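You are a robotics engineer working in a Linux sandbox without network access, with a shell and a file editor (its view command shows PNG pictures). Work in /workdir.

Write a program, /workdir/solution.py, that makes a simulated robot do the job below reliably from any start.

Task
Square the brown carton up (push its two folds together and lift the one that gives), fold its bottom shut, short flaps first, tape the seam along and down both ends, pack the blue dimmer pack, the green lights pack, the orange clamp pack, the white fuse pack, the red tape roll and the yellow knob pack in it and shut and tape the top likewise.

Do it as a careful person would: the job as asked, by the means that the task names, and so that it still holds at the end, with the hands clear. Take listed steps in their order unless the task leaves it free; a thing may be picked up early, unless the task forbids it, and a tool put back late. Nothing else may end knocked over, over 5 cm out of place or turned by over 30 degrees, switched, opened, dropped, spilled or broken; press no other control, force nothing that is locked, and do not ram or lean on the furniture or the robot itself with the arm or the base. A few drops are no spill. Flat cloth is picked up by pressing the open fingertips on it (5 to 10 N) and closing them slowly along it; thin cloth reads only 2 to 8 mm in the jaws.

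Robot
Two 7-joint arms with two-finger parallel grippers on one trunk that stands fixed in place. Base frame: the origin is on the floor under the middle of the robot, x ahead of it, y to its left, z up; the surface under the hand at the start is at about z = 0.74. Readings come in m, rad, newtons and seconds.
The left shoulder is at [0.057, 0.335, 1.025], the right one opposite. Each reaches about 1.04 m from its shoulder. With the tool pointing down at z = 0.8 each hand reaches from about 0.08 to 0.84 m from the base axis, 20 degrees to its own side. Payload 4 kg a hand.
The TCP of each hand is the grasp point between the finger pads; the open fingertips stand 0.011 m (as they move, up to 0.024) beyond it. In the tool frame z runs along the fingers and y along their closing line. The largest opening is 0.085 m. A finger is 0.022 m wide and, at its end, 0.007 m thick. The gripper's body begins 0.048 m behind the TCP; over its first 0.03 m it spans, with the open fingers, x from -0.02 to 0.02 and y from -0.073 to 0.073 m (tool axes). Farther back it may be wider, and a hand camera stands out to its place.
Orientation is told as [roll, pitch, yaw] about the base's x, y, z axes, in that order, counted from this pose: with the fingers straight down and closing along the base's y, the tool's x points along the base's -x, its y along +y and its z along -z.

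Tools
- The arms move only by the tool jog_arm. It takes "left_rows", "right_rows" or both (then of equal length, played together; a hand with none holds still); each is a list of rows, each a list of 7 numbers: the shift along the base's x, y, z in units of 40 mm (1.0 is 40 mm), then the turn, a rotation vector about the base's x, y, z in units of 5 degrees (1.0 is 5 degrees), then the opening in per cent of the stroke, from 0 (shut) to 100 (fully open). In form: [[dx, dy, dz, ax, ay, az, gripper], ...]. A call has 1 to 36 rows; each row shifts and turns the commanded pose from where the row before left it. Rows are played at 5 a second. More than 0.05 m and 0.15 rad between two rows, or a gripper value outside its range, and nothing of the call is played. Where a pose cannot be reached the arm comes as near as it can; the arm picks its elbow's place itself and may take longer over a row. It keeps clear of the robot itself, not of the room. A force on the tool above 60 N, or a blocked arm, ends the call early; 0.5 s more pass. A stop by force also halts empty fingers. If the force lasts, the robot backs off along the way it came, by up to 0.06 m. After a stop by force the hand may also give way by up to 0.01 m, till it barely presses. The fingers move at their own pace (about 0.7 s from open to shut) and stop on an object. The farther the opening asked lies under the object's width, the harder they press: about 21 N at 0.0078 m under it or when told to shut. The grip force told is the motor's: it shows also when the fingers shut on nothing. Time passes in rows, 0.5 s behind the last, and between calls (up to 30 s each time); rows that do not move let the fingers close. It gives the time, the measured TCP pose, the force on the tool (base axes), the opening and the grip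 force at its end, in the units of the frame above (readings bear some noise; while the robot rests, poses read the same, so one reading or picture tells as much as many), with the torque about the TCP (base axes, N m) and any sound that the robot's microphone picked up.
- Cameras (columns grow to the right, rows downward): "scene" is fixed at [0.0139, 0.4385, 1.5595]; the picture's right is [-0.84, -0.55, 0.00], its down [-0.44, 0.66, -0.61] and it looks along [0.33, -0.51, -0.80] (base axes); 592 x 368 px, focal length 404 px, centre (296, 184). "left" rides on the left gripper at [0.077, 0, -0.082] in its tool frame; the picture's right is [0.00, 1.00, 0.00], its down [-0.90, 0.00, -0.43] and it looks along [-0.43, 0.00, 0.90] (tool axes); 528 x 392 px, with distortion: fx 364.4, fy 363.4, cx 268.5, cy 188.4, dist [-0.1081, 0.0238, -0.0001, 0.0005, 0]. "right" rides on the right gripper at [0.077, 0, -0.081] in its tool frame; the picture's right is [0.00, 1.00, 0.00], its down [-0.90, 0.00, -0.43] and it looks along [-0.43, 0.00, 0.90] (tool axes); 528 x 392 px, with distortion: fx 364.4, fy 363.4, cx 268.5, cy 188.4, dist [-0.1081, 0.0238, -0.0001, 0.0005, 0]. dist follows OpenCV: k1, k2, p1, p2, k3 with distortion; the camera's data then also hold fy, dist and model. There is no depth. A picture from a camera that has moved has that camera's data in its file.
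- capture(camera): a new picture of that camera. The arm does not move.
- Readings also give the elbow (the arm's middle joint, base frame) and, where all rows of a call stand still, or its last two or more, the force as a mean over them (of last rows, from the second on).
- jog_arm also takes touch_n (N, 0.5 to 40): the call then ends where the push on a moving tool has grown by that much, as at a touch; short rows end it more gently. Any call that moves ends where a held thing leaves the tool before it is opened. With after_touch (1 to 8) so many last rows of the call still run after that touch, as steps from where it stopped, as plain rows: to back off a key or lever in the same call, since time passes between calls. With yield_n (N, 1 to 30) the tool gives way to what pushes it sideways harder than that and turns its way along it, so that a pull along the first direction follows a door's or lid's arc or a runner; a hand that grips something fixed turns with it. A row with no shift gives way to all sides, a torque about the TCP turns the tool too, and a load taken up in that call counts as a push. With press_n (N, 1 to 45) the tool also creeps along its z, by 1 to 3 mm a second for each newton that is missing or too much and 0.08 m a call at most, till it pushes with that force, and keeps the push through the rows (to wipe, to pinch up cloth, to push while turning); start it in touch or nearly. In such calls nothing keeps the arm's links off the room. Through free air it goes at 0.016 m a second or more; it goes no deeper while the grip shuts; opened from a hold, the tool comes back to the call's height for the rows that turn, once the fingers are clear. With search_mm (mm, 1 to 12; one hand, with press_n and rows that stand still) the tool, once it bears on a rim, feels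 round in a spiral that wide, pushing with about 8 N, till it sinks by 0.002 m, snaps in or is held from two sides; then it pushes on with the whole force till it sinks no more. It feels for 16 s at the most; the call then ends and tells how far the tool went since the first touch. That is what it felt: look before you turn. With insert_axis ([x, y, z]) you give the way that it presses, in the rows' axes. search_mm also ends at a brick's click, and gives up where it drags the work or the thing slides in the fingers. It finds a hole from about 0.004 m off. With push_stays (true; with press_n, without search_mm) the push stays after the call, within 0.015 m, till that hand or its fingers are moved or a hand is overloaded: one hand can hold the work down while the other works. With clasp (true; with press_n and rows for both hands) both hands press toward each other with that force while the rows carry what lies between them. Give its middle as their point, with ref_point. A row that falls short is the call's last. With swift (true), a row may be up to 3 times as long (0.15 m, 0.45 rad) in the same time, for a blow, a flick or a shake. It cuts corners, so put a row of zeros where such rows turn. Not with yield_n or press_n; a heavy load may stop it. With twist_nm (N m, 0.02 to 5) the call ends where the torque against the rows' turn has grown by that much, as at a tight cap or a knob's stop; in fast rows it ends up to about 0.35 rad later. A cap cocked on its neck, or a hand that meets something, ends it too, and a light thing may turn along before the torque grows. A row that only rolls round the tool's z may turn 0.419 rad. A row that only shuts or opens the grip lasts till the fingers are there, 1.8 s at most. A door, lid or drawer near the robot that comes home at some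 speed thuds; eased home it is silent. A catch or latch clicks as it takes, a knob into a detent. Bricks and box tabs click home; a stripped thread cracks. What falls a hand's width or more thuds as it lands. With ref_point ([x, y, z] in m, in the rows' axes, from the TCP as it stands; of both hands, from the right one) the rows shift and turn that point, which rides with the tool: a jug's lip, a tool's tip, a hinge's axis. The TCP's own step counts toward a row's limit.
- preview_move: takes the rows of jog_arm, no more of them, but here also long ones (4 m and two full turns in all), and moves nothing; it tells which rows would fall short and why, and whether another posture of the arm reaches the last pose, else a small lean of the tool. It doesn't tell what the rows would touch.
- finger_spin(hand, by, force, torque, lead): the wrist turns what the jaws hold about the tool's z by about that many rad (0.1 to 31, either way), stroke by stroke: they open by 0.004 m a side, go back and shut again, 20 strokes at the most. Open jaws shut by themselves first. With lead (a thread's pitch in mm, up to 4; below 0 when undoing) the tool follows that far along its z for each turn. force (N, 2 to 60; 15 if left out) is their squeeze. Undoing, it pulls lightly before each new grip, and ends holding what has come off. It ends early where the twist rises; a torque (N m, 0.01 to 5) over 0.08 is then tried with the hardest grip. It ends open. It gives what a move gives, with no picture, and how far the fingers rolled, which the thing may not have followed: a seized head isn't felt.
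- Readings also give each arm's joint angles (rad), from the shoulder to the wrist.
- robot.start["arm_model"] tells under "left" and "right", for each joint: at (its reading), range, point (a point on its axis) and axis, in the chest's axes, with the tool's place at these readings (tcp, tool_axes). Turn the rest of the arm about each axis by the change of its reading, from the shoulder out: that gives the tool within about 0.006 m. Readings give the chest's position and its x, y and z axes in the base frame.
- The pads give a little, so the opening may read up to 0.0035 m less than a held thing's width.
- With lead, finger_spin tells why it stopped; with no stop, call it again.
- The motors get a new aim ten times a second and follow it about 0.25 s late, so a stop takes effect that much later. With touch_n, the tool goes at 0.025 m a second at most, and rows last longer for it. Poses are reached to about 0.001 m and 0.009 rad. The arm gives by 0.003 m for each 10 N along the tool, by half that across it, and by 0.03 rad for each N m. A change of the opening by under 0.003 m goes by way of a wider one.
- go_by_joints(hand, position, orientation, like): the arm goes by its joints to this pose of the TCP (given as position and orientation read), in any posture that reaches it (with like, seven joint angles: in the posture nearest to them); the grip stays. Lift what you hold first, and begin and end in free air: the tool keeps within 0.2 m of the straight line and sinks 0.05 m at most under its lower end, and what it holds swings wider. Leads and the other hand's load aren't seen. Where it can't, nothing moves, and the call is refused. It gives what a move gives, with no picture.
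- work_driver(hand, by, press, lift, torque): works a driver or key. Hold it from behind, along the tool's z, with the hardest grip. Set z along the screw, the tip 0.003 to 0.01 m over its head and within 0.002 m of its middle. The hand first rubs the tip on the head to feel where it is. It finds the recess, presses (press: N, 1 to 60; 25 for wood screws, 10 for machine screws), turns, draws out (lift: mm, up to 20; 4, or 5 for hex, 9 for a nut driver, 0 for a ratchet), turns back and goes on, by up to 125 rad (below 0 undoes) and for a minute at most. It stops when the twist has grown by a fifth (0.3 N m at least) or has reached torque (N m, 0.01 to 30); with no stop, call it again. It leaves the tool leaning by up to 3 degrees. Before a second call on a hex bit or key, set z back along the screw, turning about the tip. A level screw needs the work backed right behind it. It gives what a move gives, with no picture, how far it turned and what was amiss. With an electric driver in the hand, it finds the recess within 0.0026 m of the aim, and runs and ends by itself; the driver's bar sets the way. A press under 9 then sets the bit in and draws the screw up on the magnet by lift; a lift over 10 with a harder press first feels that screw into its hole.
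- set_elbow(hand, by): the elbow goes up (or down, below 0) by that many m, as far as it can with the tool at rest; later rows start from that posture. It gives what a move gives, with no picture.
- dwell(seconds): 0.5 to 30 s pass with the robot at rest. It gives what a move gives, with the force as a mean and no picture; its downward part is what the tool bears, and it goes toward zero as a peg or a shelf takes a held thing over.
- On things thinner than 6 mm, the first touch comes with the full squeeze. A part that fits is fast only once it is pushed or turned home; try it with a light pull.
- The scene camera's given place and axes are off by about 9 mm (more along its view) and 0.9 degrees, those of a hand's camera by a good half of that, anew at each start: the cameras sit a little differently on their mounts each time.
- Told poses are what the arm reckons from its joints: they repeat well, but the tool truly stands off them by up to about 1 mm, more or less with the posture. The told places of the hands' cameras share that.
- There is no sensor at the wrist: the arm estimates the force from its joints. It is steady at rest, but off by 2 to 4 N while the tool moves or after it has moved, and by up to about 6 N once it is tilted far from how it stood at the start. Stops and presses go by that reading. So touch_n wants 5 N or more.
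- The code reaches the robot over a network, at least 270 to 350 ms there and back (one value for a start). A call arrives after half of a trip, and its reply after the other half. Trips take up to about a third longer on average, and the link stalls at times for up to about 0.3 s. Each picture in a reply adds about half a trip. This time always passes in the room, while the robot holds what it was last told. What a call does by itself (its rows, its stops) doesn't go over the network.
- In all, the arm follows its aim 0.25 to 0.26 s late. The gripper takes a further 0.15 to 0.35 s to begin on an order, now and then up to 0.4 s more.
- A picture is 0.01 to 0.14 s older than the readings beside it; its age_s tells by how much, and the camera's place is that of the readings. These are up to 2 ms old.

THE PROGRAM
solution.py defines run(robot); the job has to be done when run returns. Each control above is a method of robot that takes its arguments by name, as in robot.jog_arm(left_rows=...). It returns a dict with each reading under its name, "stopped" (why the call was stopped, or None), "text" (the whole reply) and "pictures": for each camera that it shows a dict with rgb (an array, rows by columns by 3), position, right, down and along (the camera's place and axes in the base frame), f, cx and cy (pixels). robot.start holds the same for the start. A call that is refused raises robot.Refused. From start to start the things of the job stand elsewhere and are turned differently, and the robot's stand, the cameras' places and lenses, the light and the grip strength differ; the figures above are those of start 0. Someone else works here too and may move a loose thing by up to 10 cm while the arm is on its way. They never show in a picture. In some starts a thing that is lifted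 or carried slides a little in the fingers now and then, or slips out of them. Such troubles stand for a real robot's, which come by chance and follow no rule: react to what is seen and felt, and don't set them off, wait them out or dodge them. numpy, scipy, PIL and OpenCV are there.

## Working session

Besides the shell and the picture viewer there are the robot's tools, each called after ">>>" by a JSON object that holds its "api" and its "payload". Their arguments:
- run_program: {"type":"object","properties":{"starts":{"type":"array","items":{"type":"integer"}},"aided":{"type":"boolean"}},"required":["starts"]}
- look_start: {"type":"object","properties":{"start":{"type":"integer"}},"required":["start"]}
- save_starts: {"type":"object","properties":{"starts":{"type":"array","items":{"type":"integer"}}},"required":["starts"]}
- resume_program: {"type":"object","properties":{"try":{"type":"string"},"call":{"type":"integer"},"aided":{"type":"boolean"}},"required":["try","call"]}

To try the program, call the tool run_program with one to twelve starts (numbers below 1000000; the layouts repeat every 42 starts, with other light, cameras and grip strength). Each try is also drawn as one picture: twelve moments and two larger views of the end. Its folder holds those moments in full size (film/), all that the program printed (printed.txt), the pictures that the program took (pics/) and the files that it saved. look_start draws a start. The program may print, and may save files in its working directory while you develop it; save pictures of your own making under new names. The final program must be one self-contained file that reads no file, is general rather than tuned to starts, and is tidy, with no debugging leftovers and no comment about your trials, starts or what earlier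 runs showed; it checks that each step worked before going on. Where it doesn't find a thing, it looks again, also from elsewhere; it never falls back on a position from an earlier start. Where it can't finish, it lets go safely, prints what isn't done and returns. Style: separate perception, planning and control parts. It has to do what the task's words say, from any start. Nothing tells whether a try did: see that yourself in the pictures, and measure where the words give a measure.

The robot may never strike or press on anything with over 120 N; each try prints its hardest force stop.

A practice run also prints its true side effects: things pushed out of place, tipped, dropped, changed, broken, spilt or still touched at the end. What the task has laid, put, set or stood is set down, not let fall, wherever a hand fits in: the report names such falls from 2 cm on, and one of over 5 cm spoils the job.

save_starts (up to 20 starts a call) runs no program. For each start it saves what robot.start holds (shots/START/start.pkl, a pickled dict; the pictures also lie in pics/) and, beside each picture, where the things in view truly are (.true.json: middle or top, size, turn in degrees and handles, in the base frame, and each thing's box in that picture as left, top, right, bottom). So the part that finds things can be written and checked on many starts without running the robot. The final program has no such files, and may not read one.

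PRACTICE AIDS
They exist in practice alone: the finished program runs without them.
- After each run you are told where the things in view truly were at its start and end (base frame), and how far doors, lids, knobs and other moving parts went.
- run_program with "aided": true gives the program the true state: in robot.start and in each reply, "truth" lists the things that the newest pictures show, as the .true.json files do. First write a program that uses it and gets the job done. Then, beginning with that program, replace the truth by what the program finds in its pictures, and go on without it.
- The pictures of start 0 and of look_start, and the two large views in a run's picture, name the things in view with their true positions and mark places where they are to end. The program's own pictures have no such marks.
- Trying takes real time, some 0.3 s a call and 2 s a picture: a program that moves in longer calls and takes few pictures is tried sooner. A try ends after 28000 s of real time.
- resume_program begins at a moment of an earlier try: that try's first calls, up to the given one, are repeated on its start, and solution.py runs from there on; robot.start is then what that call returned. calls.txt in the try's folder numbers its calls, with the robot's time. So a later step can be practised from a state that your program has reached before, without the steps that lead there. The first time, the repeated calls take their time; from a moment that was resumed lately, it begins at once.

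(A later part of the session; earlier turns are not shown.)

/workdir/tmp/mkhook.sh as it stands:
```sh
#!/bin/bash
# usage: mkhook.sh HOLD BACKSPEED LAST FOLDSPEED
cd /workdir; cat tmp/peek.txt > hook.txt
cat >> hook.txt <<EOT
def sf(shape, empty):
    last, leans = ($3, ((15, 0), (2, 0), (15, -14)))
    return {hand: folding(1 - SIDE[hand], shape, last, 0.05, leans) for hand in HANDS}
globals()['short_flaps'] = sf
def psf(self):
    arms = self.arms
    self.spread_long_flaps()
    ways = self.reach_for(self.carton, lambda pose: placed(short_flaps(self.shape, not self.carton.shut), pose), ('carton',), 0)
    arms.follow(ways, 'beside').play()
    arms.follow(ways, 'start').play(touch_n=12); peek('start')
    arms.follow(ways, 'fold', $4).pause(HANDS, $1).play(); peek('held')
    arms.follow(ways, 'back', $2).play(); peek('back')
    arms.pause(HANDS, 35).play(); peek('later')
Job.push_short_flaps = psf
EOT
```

>>> {"api": "resume_program", "payload": {"try": "064_start86", "call": 68, "aided": true}}

```text
start 86: the program ran to its end; ended at 297 s after 24 calls; force stops 0; side effects: none; picture: runs/067_start86/film.png
truly, at the start (base frame, m): brown carton middle [0.528, -0.142, 0.742], turned -86.0 degrees; blue dimmer pack middle [0.577, 0.14, 0.771], turned -87.0 degrees; brown carton inside top [0.483, -0.145, 0.813], turned -86.0 degrees; green lights pack middle [0.578, 0.034, 0.771], turned -91.0 degrees; orange clamp pack middle [0.477, 0.138, 0.766], turned -92.0 degrees; white fuse pack middle [0.478, 0.032, 0.762], turned -85.0 degrees; red tape roll middle [0.379, 0.137, 0.76], turned -89.0 degrees; yellow knob pack middle [0.38, 0.031, 0.765], turned -93.0 degrees; brown carton back bottom flap middle [0.451, -0.287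, 0.751], turned to 0.0 degrees (shut 90.0, open 0.0); brown carton back wall middle [0.537, -0.281, 0.751], turned to 178.0 degrees (shut 90.0, open 0.0); brown carton right bottom flap middle [0.457, -0.317, 0.744], turned to -0.0 degrees (shut 90.0, open 0.0); brown carton right wall middle [0.539, -0.311, 0.744], turned to 2.0 degrees (shut 90.0, open 0.0); brown carton front bottom flap middle [0.442, -0.147, 0.742], turned to 0.0 degrees (shut 90.0, open 0.0); brown carton left bottom flap middle [0.444, -0.117, 0.748], turned to 0.0 degrees (shut 90.0, open 0.0); brown carton back top flap middle [0.623, -0.275, 0.751], turned to 0.0 degrees (shut 90.0, open 0.0); brown carton left wall middle [0.526, -0.112, 0.748], turned to 2.0 degrees (shut 90.0, open 0.0)
truly, at the end (base frame, m): brown carton middle [0.421, -0.083, 0.861], turned -149.0 degrees; blue dimmer pack middle [0.577, 0.14, 0.771], turned -87.0 degrees; brown carton inside top [0.457, -0.144, 0.906], turned -149.0 degrees; green lights pack middle [0.578, 0.034, 0.771], turned -91.0 degrees; orange clamp pack middle [0.477, 0.138, 0.766], turned -92.0 degrees; white fuse pack middle [0.478, 0.032, 0.762], turned -85.0 degrees; red tape roll middle [0.379, 0.137, 0.76], turned -89.0 degrees; yellow knob pack middle [0.38, 0.031, 0.765], turned -93.0 degrees; brown carton front bottom flap middle [0.418, -0.078, 0.947], turned to -7.8 degrees (shut 90.0, open 0.0); brown carton back bottom flap middle [0.49, -0.214, 0.948], turned to -7.4 degrees (shut 90.0, open 0.0); brown carton right bottom flap middle [0.398, -0.181, 0.904], turned to 97.6 degrees (shut 90.0, open 0.0); brown carton left bottom flap middle [0.511, -0.111, 0.904], turned to 96.2 degrees (shut 90.0, open 0.0); brown carton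 right wall middle [0.366, -0.198, 0.861], turned to 87.2 degrees (shut 90.0, open 0.0); brown carton left wall middle [0.542, -0.094, 0.861], turned to 87.2 degrees (shut 90.0, open 0.0); brown carton back wall middle [0.488, -0.21, 0.861], turned to 92.8 degrees (shut 90.0, open 0.0); blue tape gun middle [0.514, -0.598, 0.769], turned 15.0 degrees
truly, parts that move: brown carton back bottom flap turns from 90 (shut) to 0 (open) degrees: 0 at the start, -20.8 to 0 on the way, -7.4 at the end; brown carton back wall turns from 90 (shut) to 0 (open) degrees: 178 at the start, 92.8 to 178 on the way, 92.8 at the end; brown carton right bottom flap turns from 90 (shut) to 0 (open) degrees: -0 at the start, -0 to 149.6 on the way, 97.6 at the end; brown carton right wall turns from 90 (shut) to 0 (open) degrees: 2 at the start, 2 to 87.2 on the way, 87.2 at the end; brown carton front bottom flap turns from 90 (shut) to 0 (open) degrees: 0 at the start, -21.8 to 0 on the way, -7.8 at the end; brown carton left bottom flap turns from 90 (shut) to 0 (open) degrees: 0 at the start, 0 to 146.2 on the way, 96.2 at the end; brown carton back top flap turns from 90 (shut) to 0 (open) degrees: 0 at the start, 0 to 0.4 on the way, 0.4 at the end; brown carton left wall turns from 90 (shut) to 0 (open) degrees: 2 at the start, 2 to 87.2 on the way, 87.2 at the end
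```

```bash
cd /workdir && ls -t runs | head -3; grep -h -A1 PEEK runs/$(ls -t runs | head -1)/out.txt; tmp/mkhook.sh 14 0.03 152 0.07
```

```text
067_start86
066_start86
065_start86
[82 262s] PEEK start bbf=-7.1 bw=104.5 fbf=-7.5 lbf=19.5 lw=75.5 rbf=22.3 rw=75.5 [-0.3  0.5  0.   2.5]
[82 262s]  L F[ 5.  2. -2.] e[ 3.  3. -0.] w0.0 R F[-4. -3. -1.] e[-0. -1. -0.] w0.0
[85 275s] PEEK held bbf=-9.3 bw=94.2 fbf=-12.5 lbf=146.2 lw=85.8 rbf=149.6 rw=85.8 [-1.8  2.   0.   5.8]
[85 275s]  L F[-2. -4.  5.] e[-3. -4.  4.] w0.0 R F[2. 4. 5.] e[3. 1. 2.] w0.0
[87 279s] PEEK back bbf=-7.4 bw=92.8 fbf=-7.8 lbf=96.2 lw=87.2 rbf=97.6 rw=87.2 [-1.3  0.5  0.   4.5]
[87 279s]  L F[-2.  0. -2.] e[ 0.  1. -1.] w0.0 R F[ 1. -0. -1.] e[ 0. -1.  0.] w0.0
[89 287s] PEEK later bbf=-7.4 bw=92.8 fbf=-7.8 lbf=96.2 lw=87.2 rbf=97.6 rw=87.2 [-1.3  0.5  0.   4.5]
[89 287s]  L F[-1. -1. -2.] e[ 0.  0. -0.] w0.0 R F[-0. -1. -1.] e[ 1. -0.  0.] w0.0
```

>>> {"api": "resume_program", "payload": {"try": "064_start86", "call": 68, "aided": true}}

```text
start 86: the program ran to its end; ended at 294 s after 23 calls; force stops 0; side effects: none; picture: runs/068_start86/film.png
truly, at the start (base frame, m): brown carton middle [0.528, -0.142, 0.742], turned -86.0 degrees; blue dimmer pack middle [0.577, 0.14, 0.771], turned -87.0 degrees; brown carton inside top [0.483, -0.145, 0.813], turned -86.0 degrees; green lights pack middle [0.578, 0.034, 0.771], turned -91.0 degrees; orange clamp pack middle [0.477, 0.138, 0.766], turned -92.0 degrees; white fuse pack middle [0.478, 0.032, 0.762], turned -85.0 degrees; red tape roll middle [0.379, 0.137, 0.76], turned -89.0 degrees; yellow knob pack middle [0.38, 0.031, 0.765], turned -93.0 degrees; brown carton back bottom flap middle [0.451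, -0.287, 0.751], turned to 0.0 degrees (shut 90.0, open 0.0); brown carton back wall middle [0.537, -0.281, 0.751], turned to 178.0 degrees (shut 90.0, open 0.0); brown carton right bottom flap middle [0.457, -0.317, 0.744], turned to -0.0 degrees (shut 90.0, open 0.0); brown carton right wall middle [0.539, -0.311, 0.744], turned to 2.0 degrees (shut 90.0, open 0.0); brown carton front bottom flap middle [0.442, -0.147, 0.742], turned to 0.0 degrees (shut 90.0, open 0.0); brown carton left bottom flap middle [0.444, -0.117, 0.748], turned to 0.0 degrees (shut 90.0, open 0.0); brown carton back top flap middle [0.623, -0.275, 0.751], turned to 0.0 degrees (shut 90.0, open 0.0); brown carton left wall middle [0.526, -0.112, 0.748], turned to 2.0 degrees (shut 90.0, open 0.0)
truly, at the end (base frame, m): brown carton middle [0.422, -0.082, 0.861], turned -150.0 degrees; blue dimmer pack middle [0.577, 0.14, 0.771], turned -87.0 degrees; brown carton inside top [0.458, -0.145, 0.906], turned -150.0 degrees; green lights pack middle [0.578, 0.034, 0.771], turned -91.0 degrees; orange clamp pack middle [0.477, 0.138, 0.766], turned -92.0 degrees; white fuse pack middle [0.478, 0.032, 0.762], turned -85.0 degrees; red tape roll middle [0.379, 0.137, 0.76], turned -89.0 degrees; yellow knob pack middle [0.38, 0.031, 0.765], turned -93.0 degrees; brown carton front bottom flap middle [0.419, -0.078, 0.948], turned to -7.6 degrees (shut 90.0, open 0.0); brown carton back bottom flap middle [0.49, -0.214, 0.948], turned to -7.4 degrees (shut 90.0, open 0.0); brown carton right bottom flap middle [0.398, -0.181, 0.91], turned to 87.2 degrees (shut 90.0, open 0.0); brown carton left bottom flap middle [0.512, -0.112, 0.912], turned to 83.4 degrees (shut 90.0, open 0.0); brown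 carton right wall middle [0.367, -0.197, 0.861], turned to 87.2 degrees (shut 90.0, open 0.0); brown carton left wall middle [0.543, -0.095, 0.861], turned to 87.2 degrees (shut 90.0, open 0.0); brown carton back wall middle [0.488, -0.21, 0.861], turned to 92.8 degrees (shut 90.0, open 0.0); blue tape gun middle [0.514, -0.598, 0.769], turned 15.0 degrees
truly, parts that move: brown carton back bottom flap turns from 90 (shut) to 0 (open) degrees: 0 at the start, -21.1 to 0 on the way, -7.4 at the end; brown carton back wall turns from 90 (shut) to 0 (open) degrees: 178 at the start, 92.8 to 178 on the way, 92.8 at the end; brown carton right bottom flap turns from 90 (shut) to 0 (open) degrees: -0 at the start, -0 to 150.5 on the way, 87.2 at the end; brown carton right wall turns from 90 (shut) to 0 (open) degrees: 2 at the start, 2 to 87.2 on the way, 87.2 at the end; brown carton front bottom flap turns from 90 (shut) to 0 (open) degrees: 0 at the start, -21.3 to 0 on the way, -7.6 at the end; brown carton left bottom flap turns from 90 (shut) to 0 (open) degrees: 0 at the start, 0 to 143.9 on the way, 83.4 at the end; brown carton back top flap turns from 90 (shut) to 0 (open) degrees: 0 at the start, 0 to 0.4 on the way, 0.4 at the end; brown carton left wall turns from 90 (shut) to 0 (open) degrees: 2 at the start, 2 to 87.2 on the way, 87.2 at the end
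```

```bash
cd /workdir && ls -t runs | head -3; grep -h -A1 PEEK runs/$(ls -t runs | head -1)/out.txt
```

```text
068_start86
067_start86
066_start86
[82 262s] PEEK start bbf=-7.2 bw=105.7 fbf=-7.3 lbf=19.6 lw=74.3 rbf=21.6 rw=74.3 [ 0.  -0.4  0.   3.1]
[82 262s]  L F[ 5.  2. -1.] e[ 3.  2. -2.] w0.0 R F[-4. -3. -1.] e[-1. -0. -1.] w0.0
[84 268s] PEEK held bbf=-10.3 bw=93.9 fbf=-13.0 lbf=143.9 lw=86.1 rbf=150.5 rw=86.1 [-2.   1.1  0.   6.4]
[84 268s]  L F[-2. -5.  6.] e[-3. -5.  5.] w0.0 R F[1. 5. 6.] e[2. 2. 2.] w0.0
[86 276s] PEEK back bbf=-7.4 bw=92.8 fbf=-7.6 lbf=83.4 lw=87.2 rbf=87.2 rw=87.2 [-1.  -0.4  0.   5.1]
[86 276s]  L F[-2. -1. -2.] e[-1.  1. -1.] w0.0 R F[ 1. -1. -0.] e[ 1.  0. -0.] w0.0
[88 284s] PEEK later bbf=-7.4 bw=92.8 fbf=-7.6 lbf=83.4 lw=87.2 rbf=87.2 rw=87.2 [-1.  -0.4  0.   5.1]
[88 284s]  L F[-1. -1. -2.] e[-1.  0. -1.] w0.0 R F[ 1. -1. -0.] e[ 0.  0. -0.] w0.0
```

```bash
cd /workdir && cat src/b_planning.py
```

```text
# ---------------------------------------------------------------- planning

# Balls that cover the hand (x, y, z in the tool frame, radius): wrist, cameras, links, fingertips.
HAND_BALLS = np.array([
    (0, 0, -0.25, 0.046), (0, 0, -0.18, 0.046), (0, 0, -0.11, 0.046), (-0.035, 0, -0.09, 0.025),
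    (0.05, 0.02, -0.17, 0.03), (0.05, -0.02, -0.17, 0.03), (0.075, 0, -0.09, 0.027),
    (0, 0.042, -0.055, 0.026), (0, -0.042, -0.055, 0.026), (0, 0.03, 0, 0.016), (0, -0.03, 0, 0.016)])
UPPER_ARM = ((0.1, 0.06), (0.25, 0.06), (0.42, 0.056), (0.6, 0.052), (0.8, 0.056), (1.0, 0.062))   # share, radius
FOREARM = ((0.25, 0.052), (0.5, 0.048), (0.75, 0.048), (1.0, 0.052))
ARM = slice(0, len(UPPER_ARM) + len(FOREARM) + 1)       # links and wrist among an arm's balls
HAND = slice(ARM.stop, None)
TIPS = slice(ARM.stop + len(HAND_BALLS) - 3, ARM.stop + len(HAND_BALLS) - 1)
NO_LOAD = np.zeros((0, 4))
BARRED = 100.0                                          # cost of a plan that can't be carried out

GOOD = 1.0                                              # cost below which no better plan is sought
DETOUR = vec(1, 1, 0.5, 1, 0.5, 1, 0.5)                 # how far each joint may stray on a detour
SWINGS = ((0, 0, 0), (0.1, 0, 0), (0.1, 0.1, 0), (0.05, 0.04, 8), (0.16, 0, 30), (0.16, 0.04, 30))    # lift, sink, detours tried
LOST = 0.04                                             # miss (m, rad) at which an arm has lost its path

# How a hand gets to a way's start: through the poses `lead`, then by its joints through `postures`.
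Plan = namedtuple('Plan', 'cost way lead postures lead_balls work_balls')


class Way:
    """One way to do a move with one hand: named stages of poses, from free air on.

    `then` holds the ways that follow it, each after the elbow has been set anew; `goal` is where it leaves its thing.
    """

    def __init__(self, cost=0.0, then=(), goal=None, **stages):
        self.cost, self.then, self.goal = cost, then, goal
        self.stages = {name: np.reshape(poses, (-1, 4, 4)) for name, poses in stages.items()}
        self.path = np.concatenate(list(self.stages.values()))

    def __getitem__(self, stage):
        return self.stages[stage]

    def at(self, pose):
        """This way, laid out in a thing's own frame, for that thing at `pose`."""
        return Way(self.cost, [way.at(pose) for way in self.then], **{n: pose @ s for n, s in self.stages.items()})


def placed(ways, pose):
    return {hand: [way.at(pose) for way in ways[hand]] for hand in ways}


def shortfall(value, wanted, least, scale):
    """Cost of a margin that is smaller than wanted."""
    return np.maximum(0, wanted - value) / scale + BARRED * (value < least)


def awkward(q):
    """Cost of ending in a posture from which other moves are hard to reach: shoulder wound up, wrist bent backward."""
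    return 2 * np.maximum(0, np.abs(q[:, 0]) - 1.5) + 2.5 * (q[:, 5] < 0)


def wrists(path):
    return path[:, :3, 3] - 0.3095 * path[:, :3, 2]


def arm_balls(shoulder, elbow, wrist, p, R, load):
    """Balls (x, y, z, radius) that cover an arm, its hand at the places p with the axes R, and its load."""
    links = [a + (b - a) * share for a, b, link in ((shoulder, elbow, UPPER_ARM), (elbow, wrist, FOREARM))
             for share, _ in link]
    hand = np.vstack([HAND_BALLS, load])
    centres = np.concatenate([np.stack(links, 1), p[:, None] + hand[:, :3] @ R.transpose(0, 2, 1)], 1)
    radii = np.concatenate([[r for _, r in UPPER_ARM + FOREARM], hand[:, 3]])
    return np.concatenate([centres, np.broadcast_to(radii[:, None], (len(p), len(radii), 1))], 2)


class Chain:
    """Kinematics of one arm, for many joint vectors at once."""

    def __init__(self, model, chest):
        self.home = np.array(model['at'])
        self.limits = np.array(model['range'])
        self.points = np.array(model['point']) + chest
        self.axes = np.array([unit(np.array(a)) for a in model['axis']])
        u, _, vt = np.linalg.svd(np.array(model['tool_axes']).T)
        self.tool = frame(np.array(model['tcp']) + chest, u @ vt)
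        self.skew = np.array([np.cross(np.eye(3), a) for a in self.axes])
        self.shoulder = self.points[1]
        self.upper, self.fore = norm(self.points[3] - self.points[1]), norm(self.points[5] - self.points[3])

    def forward(self, q):
        """Tool places, tool axes, joint places and joint axes."""
        d = (q - self.home)[..., None, None]
        turns = np.eye(3) + np.sin(d) * self.skew + (1 - np.cos(d)) * (self.skew @ self.skew)
        R, t = np.broadcast_to(np.eye(3), (len(q), 3, 3)), np.zeros((len(q), 3))
        joints, axes = np.empty((2, len(q), 7, 3))
        for i in range(7):
            joints[:, i], axes[:, i] = R @ self.points[i] + t, R @ self.axes[i]
            R = R @ turns[:, i]
            t = joints[:, i] - R @ self.points[i]
        return R @ place(self.tool) + t, R @ self.tool[:3, :3], joints, axes

    def step(self, q, goal, damping=1e-5):
        """One least-squares step toward the goal, and the miss before it."""
        p, R, joints, axes = self.forward(q)
        J = np.concatenate([np.cross(axes, p[:, None] - joints), axes], 2)
        miss = np.hstack([place(goal) - p, Rotation.from_matrix(goal[:3, :3] @ R.transpose(0, 2, 1)).as_rotvec()])
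        dq = (J @ np.linalg.solve(J.transpose(0, 2, 1) @ J + damping * np.eye(6), miss[..., None]))[..., 0]
        return q + dq / np.maximum(1, 2 * np.abs(dq).max(1, keepdims=True)), np.abs(miss).max(1)

    def margin(self, q):
        return np.minimum(q - self.limits[:, 0], self.limits[:, 1] - q).min(-1)

    def reaches(self, path):
        """A quick test: does the wrist stay within the arm's span?"""
        span = norm(wrists(np.asarray(path)) - self.shoulder, axis=1)
        return span.min() > 0.252 and span.max() < 0.728

    def elbows(self, path, swivels):
        """Where the elbow is along the path, turned from its highest place by each of the swivels."""
        line = wrists(path) - self.shoulder
        span = norm(line, axis=1, keepdims=True)
        line = line / span
        up = EZ - line * line[:, 2:]
        up /= norm(up, axis=1, keepdims=True)
        foot = (self.upper ** 2 - self.fore ** 2 + span ** 2) / (2 * span)
        out = cos(swivels)[:, None, None] * up + sin(swivels)[:, None, None] * np.cross(line, up)
        return self.shoulder + line * foot + out * np.sqrt(self.upper ** 2 - foot ** 2)

    def elbow_choices(self, q, pose):
        """For each posture, those that come of raising or lowering the elbow with the tool at rest; and by how much."""
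        way = np.repeat((1, -1), len(q))[:, None]
        postures = [np.vstack([q, q])]
        for _ in range(12):
            p, _, joints, axes = self.forward(postures[-1])
            free = np.linalg.svd(np.concatenate([np.cross(axes, p[:, None] - joints), axes], 2))[0][:, :, -1]
            rise = (np.cross(axes[:, :3], joints[:, 3:4] - joints[:, :3])[..., 2] * free[:, :3]).sum(1, keepdims=True)
            moved = self.step(postures[-1] + 0.16 * way * np.sign(rise) * free, pose)[0]
            postures.append(np.where((self.margin(moved)[:, None] > 0.08) & (np.abs(rise) > 0.012), moved, postures[-1]))
        postures = np.concatenate(np.split(np.stack(postures, 1)[:, ::2], 2), 1)
        heights = self.forward(postures.reshape(-1, 7))[2][:, 3, 2].reshape(len(q), -1)
        return postures, heights - heights[:, :1]

    def postures(self, goal, tries=120):
        q = np.random.default_rng(0).uniform(*self.limits.T, (tries, 7))
        for i in range(20):
            q, miss = self.step(q, goal, 1e-3 if i < 15 else 1e-5)
        q = wrap(q, 2 * np.pi)
        return q[(miss < 1e-3) & (self.margin(q) > 0.06)]

    def track(self, q, path):
        """Joint angles along the path from each start q, as the arm's own control finds them."""
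        course, worst = [], np.zeros(len(q))
        for goal in path:
            q, _ = self.step(q, goal)
            q, miss = self.step(q, goal)
            course.append(q)
            worst = np.maximum(worst, miss)
        return np.stack(course, 1), worst

    def balls(self, q, load=NO_LOAD):
        """Balls (x, y, z, radius) that cover the arm and its load; q may have any leading shape."""
        p, R, joints, _ = self.forward(q.reshape(-1, 7))
        balls = arm_balls(joints[:, 1], joints[:, 3], joints[:, 5], p, R, load)
        return balls.reshape(*q.shape[:-1], -1, 4)


def ball_gap(a, b):
    """Smallest gap between two sets of balls (last but one axis)."""
    d = norm(a[..., :, None, :3] - b[..., None, :, :3], axis=-1) - a[..., :, None, 3] - b[..., None, :, 3]
    return d.min((-1, -2))


def apart(a, b):
    """Cost of two arms coming so near to each other."""
    return shortfall(np.min(ball_gap(a, b)), 0.045, 0.008, 0.025)


class Room:
    """What the arms must keep clear of: the robot's stand, the table, the wall, the unseen air above, named blocks."""

    def __init__(self):
        self.front_x, self.wall_y = 0.2, -0.68
        self.blocks = {}

    def put(self, name, pose, size):
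        self.blocks[name] = inverse(pose), np.asarray(size) / 2

    def drop(self, name):
        self.blocks.pop(name, None)

    def gap(self, balls, but=()):
        p = balls[..., :3]
        x, y, z = np.moveaxis(p, -1, 0)
        gaps = [y - self.wall_y, np.hypot(x + 0.05, y) - 0.04, np.maximum(0.6 - x, 1.45 - z),
                np.hypot(np.hypot(x - 0.06, np.abs(y) - 0.33), np.maximum(z - 0.96, 0)) - 0.05]
        if 'table' not in but:
            gaps.append(z - TABLE_Z)
        for name, (into, half) in self.blocks.items():
            if name not in but:
                out = np.abs(apply(into, p)) - half
                gaps.append(norm(np.maximum(out, 0), axis=-1) + np.minimum(out.max(-1), 0))
        return np.minimum.reduce(gaps) - balls[..., 3]


class Planner:
    """Chooses among ways to do a move, and finds the postures and approaches for it."""

    def __init__(self, start, room):
        self.room = room
        self.chains = {h: Chain(start['arm_model'][h], np.array(start['chest position'])) for h in HANDS}

    def margins(self, balls, joint_margin, touches):
        """What has to stay large along a course: (margin, wanted, least, scale of its cost)."""
        hand = (0.035, 0.008, 0.02) if touches is None else (0.015, -0.004, 0.015)
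        return [(self.room.gap(balls[:, :, 2:ARM.stop]).min(2), 0.06, 0.015, 0.03),
                (self.room.gap(balls[:, :, HAND], touches or ()).min(2), *hand),
                (ball_gap(balls[:, :, :len(UPPER_ARM)], balls[:, :, HAND]), 0.05, 0.015, 0.02),
                (joint_margin, 0.25, 0.05, 0.12)]

    def rate(self, hand, course, load, touches=None):
        """Cost of each joint course, and its balls.

        `touches` names what the hand works on. Without it the course leads through the air,
        and it is enough that no margin gets smaller than it is at the course's ends.
        """
        chain = self.chains[hand]
        balls = chain.balls(course, load)
        margins = self.margins(balls, chain.margin(course), touches)
        if touches is None:
            ends = [np.minimum(m[:, 0], np.maximum(m[:, -1], 0)) for m, *_ in margins]
            margins = [(m, np.minimum(wanted, end), np.minimum(least, end - 0.15 * scale), scale)
                       for end, (m, wanted, least, scale) in zip(ends, margins)]
        cost = sum(shortfall(m.min(1), *limits) for m, *limits in margins)
        if course.shape[1] > 1:
            cost += shortfall(-np.abs(np.diff(course, axis=1)).max((1, 2)), -0.3, -0.9, 0.15)
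        return cost, balls

    def rate_work(self, hand, q, way, path, load, touches):
        """Cost of doing a way, whose fine path is given, from each posture q; and the balls along that path."""
        chain = self.chains[hand]
        course, miss = chain.track(q, path)
        cost, balls = self.rate(hand, course, load, touches)
        cost += way.cost + BARRED * (miss > LOST) + awkward(course[:, -1])
        if way.then:
            cost[np.argsort(cost)[10:]] = BARRED
            hopeful = cost < BARRED
            q = course[hopeful, -1]
            for sequel in way.then if hopeful.any() else ():
                more, _, q = self.rate_sequel(hand, q, sequel, load, touches)
                cost[hopeful] += more
        return cost, balls

    def rate_sequel(self, hand, q, way, load, touches):
        """For each posture: the cost of a way after the best change of the elbow's height, that change, the last posture."""
        chain = self.chains[hand]
        postures, rises = chain.elbow_choices(q, way.path[0])
        course, miss = chain.track(postures.reshape(-1, 7), refine(way.path)[0])
        cost = (self.rate(hand, course, load, touches)[0] + BARRED * (miss > LOST)).reshape(rises.shape) + np.abs(rises)
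        best = np.arange(len(q)), cost.argmin(1)
        return cost[best], rises[best], course[:, -1].reshape(postures.shape)[best]

    def ease(self, hand, way, load, touches):
        """A quick guess at a way's cost, for an arm that has the best of a few elbow places at each pose."""
        chain, path = self.chains[hand], np.concatenate([part.path for part in (way, *way.then)])
        if not chain.reaches(path):
            return BARRED
        swivels = np.arange(-40, 61, 20) * -SIDE[hand]
        elbow, poses = chain.elbows(path, swivels).reshape(-1, 3), np.tile(path, (len(swivels), 1, 1))
        wrist = wrists(poses)
        balls = arm_balls(chain.shoulder, elbow, wrist, poses[:, :3, 3], poses[:, :3, :3], load)
        bend = np.arccos(np.clip(((wrist - elbow) * poses[:, :3, 2]).sum(1) / chain.fore, -1, 1))
        spare = np.minimum(chain.limits[5, 1] - bend, 8 * (0.735 - norm(wrist - chain.shoulder, axis=1)))
        cost = sum(shortfall(m, *limits) for m, *limits in self.margins(balls[:, None], spare[:, None], touches))
        return way.cost + (cost.reshape(len(swivels), -1) + np.abs(swivels)[:, None] / 400).min(0).max()

    def ease_of(self, ways, touches, load=NO_LOAD):
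        """The same for a move: each hand takes its easiest way."""
        return sum(min(self.ease(hand, way, load, touches) for way in ways[hand]) for hand in ways)

    def rate_pair(self, ways, touches, loads):
        """Cost of a two-handed move from the best postures, however these are reached."""
        fine, options = iter(refine(*(way.path for h in HANDS for way in ways[h]))), []
        for h in HANDS:
            starts = [(self.chains[h].postures(path[0]), way, path) for way, path in zip(ways[h], fine) if self.chains[h].reaches(path)]
            rated = [self.rate_work(h, *start, loads[h], touches) for start in starts if len(start[0])]
            if not rated:
                return BARRED
            options.append([np.concatenate([part[i][np.argsort(part[0])[:4]] for part in rated]) for i in (0, 1)])
        (left, left_balls), (right, right_balls) = options
        return min(a + b + apart(A, B) for a, A in zip(left, left_balls) for b, B in zip(right, right_balls))

    def squeeze(self, poses, touches):
        """Cost of how near a hand comes to things at these poses."""
        balls = np.concatenate([np.column_stack([apply(pose, HAND_BALLS[:, :3]), HAND_BALLS[:, 3]]) for pose in poses])
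        return shortfall(self.room.gap(balls, touches).min(), 0.02, -0.006, 0.012)

    def leads(self, hand, start, goal):
        """Ways through the air from one pose to another: straight, over, or back toward the arm's own side."""
        twist = np.degrees(turn_between(start, goal)[2])
        home = vec(0.36, 0.22 * SIDE[hand], 1.12)
        for extra in (0, -360 * np.sign(twist)) if abs(twist) > 80 else (0,):
            for lift, pull in ((0, 0), (0.09, 0), (0.05, 0.45), (0.1, 0.8)):
                vias = [blend(start, goal, share) for share in (0.25, 0.5, 0.75)]
                yield [frame(place(M) + EZ * lift + (home - place(M)) * pull, rz(extra * (i + 1) / 4) @ M[:3, :3])
                       for i, M in enumerate(vias)] + [goal] if extra or lift else [goal]

    def direct_plans(self, hand, q0, start, way, path, load, touches):
        """Plans that go through the air to the start of a fine path in the posture the arm has."""
        chain, found = self.chains[hand], []
        for lead in self.leads(hand, start, path[0]):
            fine, = refine([start] + lead)
            if chain.reaches(fine[1:]):
                course, miss = chain.track(q0[None], fine)
                lead_cost, lead_balls = self.rate(hand, course, load)
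                if miss[0] > LOST or lead_cost[0] > BARRED:
                    continue
                work_cost, work_balls = self.rate_work(hand, course[:, -1], way, path, load, touches)
                cost = lead_cost[0] + work_cost[0] + 0.012 * len(fine)
                found.append(Plan(cost, way, lead, [], lead_balls[0], work_balls[0]))
                if cost < GOOD:
                    break
        return found

    def swung_plans(self, hand, q0, start, way, path, load, touches, other=None):
        """Plans that swing the arm by its joints into another posture for the path, if need be round the `other` arm."""
        chain, found = self.chains[hand], []
        postures = chain.postures(path[0])
        if not len(postures):
            return found
        work_cost, work_balls = self.rate_work(hand, postures, way, path, load, touches)
        work_cost += 0.3 + 0.25 * np.abs(postures - q0).max(1)
        keep = np.array([i for i in np.argsort(work_cost)[:12] if work_cost[i] < BARRED], int)
        for lift, sink, detours in SWINGS if len(keep) else ():
            up, down = refine([start, raised(start, lift)])[0], refine([path[0], raised(path[0], sink)])[0]
            (before, miss_up), (after, miss_down) = chain.track(q0[None], up), chain.track(postures[keep], down)
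            i, after, miss_down = (np.repeat(a, max(detours, 1), 0) for a in (keep, after, miss_down))
            first, last = np.repeat(before[:, -1:], len(i), 0), after[:, -1:]
            via = (first + last) / 2 + np.random.default_rng(0).normal(0, 0.45 * bool(detours), first.shape) * DETOUR
            if detours:     # some come in from their own side
                via[::2] = last[::2] + 0.3 * (via - (first + last) / 2)[::2] - 0.7 * np.eye(7)[0]
            swings = [a + (b - a) * np.linspace(0, 1, 12)[:, None] for a, b in ((first, via), (via, last))]
            course = np.concatenate([np.repeat(before, len(i), 0), *swings, after[:, ::-1]], 1)
            cost, balls = self.rate(hand, course, load)
            cost += work_cost[i] + BARRED * (np.maximum(miss_up, miss_down) > LOST) + lift + sink + 0.5 * bool(detours)
            for j in np.flatnonzero(cost < BARRED) if other is not None else ():
                cost[j] += apart(balls[j], other)
            found += [Plan(cost[j], way, up[-1:] if lift else [], [via[j, 0], last[j, 0]] if detours else [last[j, 0]],
                           balls[j], work_balls[i[j]]) for j in np.argsort(cost)[:6]]
            if cost.min() < (BARRED if detours else work_cost.min() + 0.4):
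                break
        return found

    def choose(self, arms, ways, touches):
        """The best of the ways for one hand or both: (cost, [(hand, plan), ...] in the order to approach)."""
        ways = {h: [way for way in ways[h] if self.chains[h].reaches(way.path)] for h in ways}
        if not all(ways.values()):
            return BARRED, None
        fine = iter(refine(*(way.path for h in ways for way in ways[h])))
        ways = {h: [(way, next(fine)) for way in ways[h]] for h in ways}
        now = {h: self.chains[h].balls(arms.joints(h), arms.load[h]) for h in HANDS}
        plans, best = {h: [] for h in ways}, (BARRED, None)

        for effort in ('direct', 'swung', 'swung round'):
            others = {h: plans[h][0].work_balls[0] if plans.get(h) else now[h] for h in HANDS}
            for h in ways:
                search = {'direct': self.direct_plans, 'swung': self.swung_plans,
                          'swung round': functools.partial(self.swung_plans, other=others[OTHER[h]])}[effort]
                found = [plan for way, path in ways[h]
                         for plan in cheapest(search(h, arms.joints(h), arms.aim[h], way, path, arms.load[h], touches), 6)]
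                plans[h] = cheapest(plans[h], 14) + cheapest(found, 14)
            best = best_order(plans, now, best)
            if best[0] < (GOOD * len(ways) if effort == 'direct' else BARRED):
                break
        return best


def cheapest(plans, count):
    return sorted((plan for plan in plans if plan.cost < BARRED), key=lambda plan: plan.cost)[:count]


def best_order(plans, now, best):
    """The plans, one for each hand, and their order, that keep the arms apart and cost least, if less than `best`."""
    for chosen in itertools.product(*plans.values()):
        cost = sum(plan.cost for plan in chosen)
        for order in itertools.permutations(zip(plans, chosen)) if cost < best[0] else ():
            (first, a), (_, b) = order[0], order[-1]
            clash = apart(a.lead_balls, now[OTHER[first]])
            if len(order) == 2:
                clash += apart(b.lead_balls, a.work_balls[0]) + apart(a.work_balls, b.work_balls)
            else:
                clash += apart(a.work_balls, now[OTHER[first]])
            if cost + clash < best[0]:
                best = (cost + clash, order)
    return best
```

```bash
cd /workdir && cat src/a_geometry.py; cat dry.sh dryall.sh; ls dev
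```

```text
"""Square up a flat carton, shut and tape its bottom, pack six goods, shut and tape its top.

Parts: geometry, planning (kinematics, room, posture choice), control (the two arms),
perception (what the cameras show) and the steps of the job.
Lengths are in metres, angles in degrees; poses are 4 x 4 matrices in the base frame.
"""
import contextlib
import copy
import functools
import itertools
import re
from collections import namedtuple

import cv2
import numpy as np
from scipy import ndimage, optimize
from scipy.spatial.transform import Rotation

# ---------------------------------------------------------------- geometry

HANDS = ('left', 'right')
SIDE = {'left': 1, 'right': -1}
OTHER = {'left': 'right', 'right': 'left'}
DOWN = np.diag([-1.0, 1.0, -1.0])   # tool axes with the fingers straight down
EX, EY, EZ = np.eye(3)
TABLE_Z = 0.74
STROKE = 0.085                      # largest opening of a gripper
FINGER = 0.011                      # half the width of a finger

inverse = np.linalg.inv
norm = np.linalg.norm


class Trouble(Exception):
    """A step did not work."""


class Lost(Trouble):
    """A hand does not hold what it should."""


def vec(*values):
    return np.array(values, float)


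def unit(v):
    return v / norm(v)


def sin(a):
    return np.sin(np.radians(a))


def cos(a):
    return np.cos(np.radians(a))


def atan2(y, x):
    return np.degrees(np.arctan2(y, x))


def wrap(a, period=360):
    return (a + period / 2) % period - period / 2


def about(axis, a):
    return Rotation.from_rotvec(np.radians(a) * axis).as_matrix()


def rx(a):
    return about(EX, a)


def ry(a):
    return about(EY, a)


def rz(a):
    return about(EZ, a)


def frame(p=(0, 0, 0), R=np.eye(3)):
    M = np.eye(4)
    M[:3, :3], M[:3, 3] = R, p
    return M


def place(M):
    return M[:3, 3]


def yaw_of(M):
    return atan2(M[1, 0], M[0, 0])


def apply(M, points):
    return np.asarray(points, float) @ M[:3, :3].T + M[:3, 3]


def shifted(M, step):
    return frame(step) @ M


def raised(M, by):
    return shifted(M, (0, 0, by))


def with_point(point, R, offset):
    """The pose with axes R whose own point `offset` lies at `point`."""
    return frame(np.asarray(point, float) - R @ np.asarray(offset, float), R)


def axes_from(z, x):
    """Axes with the given z, and x as near to the given one as can be."""
    z = unit(np.asarray(z, float))
    x = unit(x - z * (x @ z))
    return np.column_stack([x, np.cross(z, x), z])


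def turn_between(A, B):
    """Rotation vector (rad) from pose A to pose B."""
    return Rotation.from_matrix(B[:3, :3] @ A[:3, :3].T).as_rotvec()


def blend(A, B, share):
    R = Rotation.from_rotvec(turn_between(A, B) * share).as_matrix() @ A[:3, :3]
    return frame(place(A) + (place(B) - place(A)) * share, R)


def pieces(A, B, step, turn):
    """How many pieces of at most `step` m and `turn` rad lead from A to B."""
    return max(1, int(np.ceil(max(norm(place(B) - place(A)) / step, norm(turn_between(A, B)) / turn) - 1e-6)))


def refine(*paths, step=0.04, turn=0.16):
    """Paths of equal length, cut into short pieces together."""
    fine = [[path[0]] for path in paths]
    for i in range(1, len(paths[0])):
        n = max(pieces(path[i - 1], path[i], step, turn) for path in paths)
        for path, out in zip(paths, fine):
            out += [blend(path[i - 1], path[i], (j + 1) / n) for j in range(n)]
    return fine


def tip_depth(opening):
    """How far the fingertips stand beyond the TCP at this opening."""
    return float(np.interp(opening, (0, 0.02, 0.045, 0.065, STROKE), (0.024, 0.0235, 0.021, 0.017, 0.011)))


# ---------------------------------------------------------------- the things

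LENGTH, WIDTH, HEIGHT = 0.2, 0.14, 0.101    # the carton, between its creases
CARD = 0.0035
FLAP = 0.07
RIM = HEIGHT / 2                            # these four count from the carton's middle
TOP = RIM + CARD / 2
END = LENGTH / 2 + CARD
FLOOR = 0.0055 - RIM
HEADROOM = 0.088                            # from its floor up to its shut flaps
TAPE = 0.048                                # width of the tape
ROLLER = 0.012                              # radius of the tape gun's roller
HANDLE = 0.022                              # thickness of its handle
GUN_HALF = 0.029                            # half the gun's thickness
BOARD = 0.011                               # thickness of the board under the goods
LEAN = 30                                   # of the leaflet, which stands behind the carton


class Thing:
    """A thing, or one state of it, and the block that it fills in its own frame."""

    def __init__(self, name, low, high):
        self.name, self.low, self.high = name, vec(*low), vec(*high)
        self.middle, self.size = (self.low + self.high) / 2, self.high - self.low
        self.corners = np.array(list(itertools.product(*zip(low, high))))


class Carton(Thing):
    """The squared carton: whether its lower end is shut, and how far the flaps of its upper end are folded in."""

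    def __init__(self, shut, short, long):
        below, above = 0.002 if shut else FLAP, max(CARD, FLAP * cos(long))
        super().__init__('carton', (-END, -WIDTH / 2 - CARD, -RIM - below), (END, WIDTH / 2 + CARD, RIM + above))
        self.shut, self.short, self.long = shut, short, long


class Good(Thing):
    """A good, and its place in the carton: how far along the seam, and how high over the floor."""

    def __init__(self, name, size, along, base):
        super().__init__(name, -vec(*size) / 2, vec(*size) / 2)
        self.along, self.base, self.colour = along, base, name.split()[0]

    def slot(self, along):
        return frame((along, 0, FLOOR + self.base + self.high[2]))


FLAT = Thing('carton', (-RIM - FLAP, -LENGTH / 2 - WIDTH, 0), (RIM + FLAP, LENGTH / 2, 0.013))
LYING, TUBE = Carton(False, 0, 0), Carton(False, 0, 0)
BOTTOM_BEGUN, BOTTOM_FOLDED, BOTTOM_TAPED = Carton(False, 90, 0), Carton(False, 90, 48), Carton(False, 90, 90)
OPEN, TOP_BEGUN, TOP_FOLDED, TOP_TAPED = Carton(True, 0, 0), Carton(True, 61, 0), Carton(True, 80, 48), Carton(True, 90, 90)
GUN = Thing('tape gun', (-0.295, -0.012, -GUN_HALF), (0.012, 0.113, GUN_HALF))
GOODS_BOARD = Thing('goods board', (-0.145, -0.1, 0), (0.145, 0.1, BOARD))
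LEAFLET = Thing('leaflet', (0, -0.21, 0), (0.193, 0.21, 0.265))
GOODS = (Good('blue dimmer pack', (0.072, 0.05, 0.04), -0.044, 0),
         Good('green lights pack', (0.076, 0.052, 0.04), 0.046, 0),
         Good('orange clamp pack', (0.06, 0.042, 0.03), -0.06, 0.04),
         Good('white fuse pack', (0.054, 0.036, 0.022), 0.003, 0.04),
         Good('red tape roll', (0.054, 0.054, 0.019), 0.003, 0.062),
         Good('yellow knob pack', (0.046, 0.046, 0.028), 0.061, 0.04))
AMONG_GOODS = (GOODS_BOARD.name, *(good.name for good in GOODS))
SQUARED = frame((0, -0.11, WIDTH / 2 + CARD), rz(90) @ rx(-90))     # where the squared carton lies, from the flat one


def stand(x, y, yaw, thing, level=TABLE_Z):
    """The pose of a thing that stands on the table."""
    return frame((x, y, level - thing.low[2]), rz(yaw))


def offset(A, B, reach=0.12):
    """How far a thing's points, up to `reach` from its middle, lie apart at two poses."""
    return norm(place(A) - place(B)) + reach * norm(turn_between(A, B))


def distance_of(thing, A, B):
    """The same for a thing's ends; a roll's turn does not count."""
    return offset(A, B, 0 if 'roll' in thing.name else thing.size.max() / 2)


def outside(thing, pose, point):
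    """How far a point lies outside a thing."""
    return norm(np.maximum(np.abs(apply(inverse(pose), point) - thing.middle) - thing.size / 2, 0))
#!/bin/bash
cd /workdir/tmp/w; OMP_NUM_THREADS=1 OPENBLAS_NUM_THREADS=1 python3 -u ../../dev/mock.py "$@" | cut -c1-${W:-200} | grep -v "\] lag\|\] push\|\] 0$\|\] \[\]"
#!/bin/bash
cd /workdir; cp solution.py tmp/sol_mock.py; mkdir -p tmp/dry; L=${@:-$(seq 0 41)}
for n in $L; do echo $n; done | SOL=/workdir/tmp/sol_mock.py nice xargs -P 2 -I{} sh -c './dry.sh {} > tmp/dry/{}.txt 2>&1'
base.py
cam.py
ck.py
data.py
drop.py
e1.py
e2.py
e3.py
e4.py
e5.py
gun.py
kin.py
layouts.py
lib.py
log.py
looks.py
mk.sh
mock.py
off.py
off2.py
pics.py
pv.py
show.sh
stub.py
x0.py
x1.py
x10.py
x11.py
x12.py
x13.py
x14.py
x15.py
x2.py
x3.py
x4.py
x5.py
x6.py
x7.py
x8.py
x9.py
```

```bash
cd /workdir && mkdir -p old/v68 && cp src/*.py old/v68/ && cat tmp/sub.py && grep -n "force\|stopped\|TEXT\|start L" runs/064_start94/out.txt | cut -c1-220 | head -20; sed -n 76,100p runs/064_start94/calls.txt | cut -c1-150
```

```text
def sub(f,a,b,n=1):
    f={'A':'src/a_geometry.py','P':'src/b_planning.py','M':'src/c_moves.py','C':'src/d_control.py','E':'src/e_perception.py','S':'src/f_steps.py','Z':'src/z_debug.py','T':'dev/stub.py'}.get(f,f); f='/workdir/'+f
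    s=open(f).read(); assert a in s,(f,a); open(f,'w').write(s.replace(a,b) if n==0 else s.replace(a,b,n))
32:  [46] TEXT ['stopped in row 8 (left hand): the held thing left the tool; the commanded pose is now the measured one']
40:  [61] TEXT ['stopped in row 3 (left hand): the held thing left the tool; the commanded pose is now the measured one']
51:[102 329s] start L F[ 4.  6. -1.] e[ 2.  3. -0.] w0.0 R F[-3. -4. -1.] e[-0. -1.  0.] w0.0
52:  [103] TEXT ['stopped in row 9 (right hand): the force on the tool passed its limit at 85 N (the readings are from after the stop); the commanded pose is now the me']
53:Trying again to fold the short bottom flaps: an arm was stopped: stopped in row 9 (right hand): the force on the tool passed its limit at 85 N (the readings are from after the stop); the commanded pose is now the meas
61:[121 369s] start L F[-1.  1. -0.] e[ 1. -0. -0.] w0.0 R F[-0. -0. -1.] e[-0.  1. -0.] w0.0
62:  [122] TEXT ['stopped in row 10 (right hand): the force on the tool passed its limit at 67 N (the readings are from after the stop); the commanded pose is now the m']
63:Trying again to fold the short bottom flaps: an arm was stopped: stopped in row 10 (right hand): the force on the tool passed its limit at 67 N (the readings are from after the stop); the commanded pose is now the mea
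67:[128 381s] start L F[-1.  1. -1.] e[ 0. -0.  0.] w0.0 R F[-0. -0. -2.] e[ 0. -0. -0.] w0.0
80:  [162] TEXT ['stopped in row 3 (left hand): the held thing left the tool; the commanded pose is now the measured one']
89:  [172] TEXT ['heard: snap']
91:  [173] TEXT ['stopped in row 10 (left hand): the held thing left the tool; the commanded pose is now the measured one']
104:  [201] TEXT ['stopped in row 3 (left hand): the held thing left the tool; the commanded pose is now the measured one']
113:  [211] TEXT ['right hand out of reach, approached as far as the arm can: row 4 (row 4: joint 6, 7 at its end (1 is at the shoulder); short by 0.008 m and 0.0 rad)']
148:[310 903s] start L F[ 2.  4. -1.] e[2. 3. 0.] w0.0 R F[-3. -4. -1.] e[-1. -1. -0.] w0.0
163:  [349] TEXT ['stopped in row 3 (left hand): the held thing left the tool; the commanded pose is now the measured one']
172:  [360] TEXT ['heard: snap']
174:  [361] TEXT ['stopped in row 10 (left hand): the held thing left the tool; the commanded pose is now the measured one']
76 237.9 s capture
77 249.0 s jog_arm
78 252.9 s go_by_joints
79 256.7 s go_by_joints
80 260.5 s go_by_joints
81 264.4 s go_by_joints
82 266.0 s jog_arm
83 266.4 s capture
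84 266.8 s capture
85 270.6 s jog_arm
86 272.5 s jog_arm
87 287.1 s go_by_joints
88 291.1 s go_by_joints
89 295.1 s go_by_joints
90 299.1 s go_by_joints
91 300.6 s jog_arm
92 302.3 s jog_arm
93 302.6 s capture
94 310.1 s go_by_joints
95 313.9 s go_by_joints
96 317.7 s go_by_joints
97 321.4 s go_by_joints
98 323.8 s jog_arm
99 324.1 s capture
100 324.6 s capture
```

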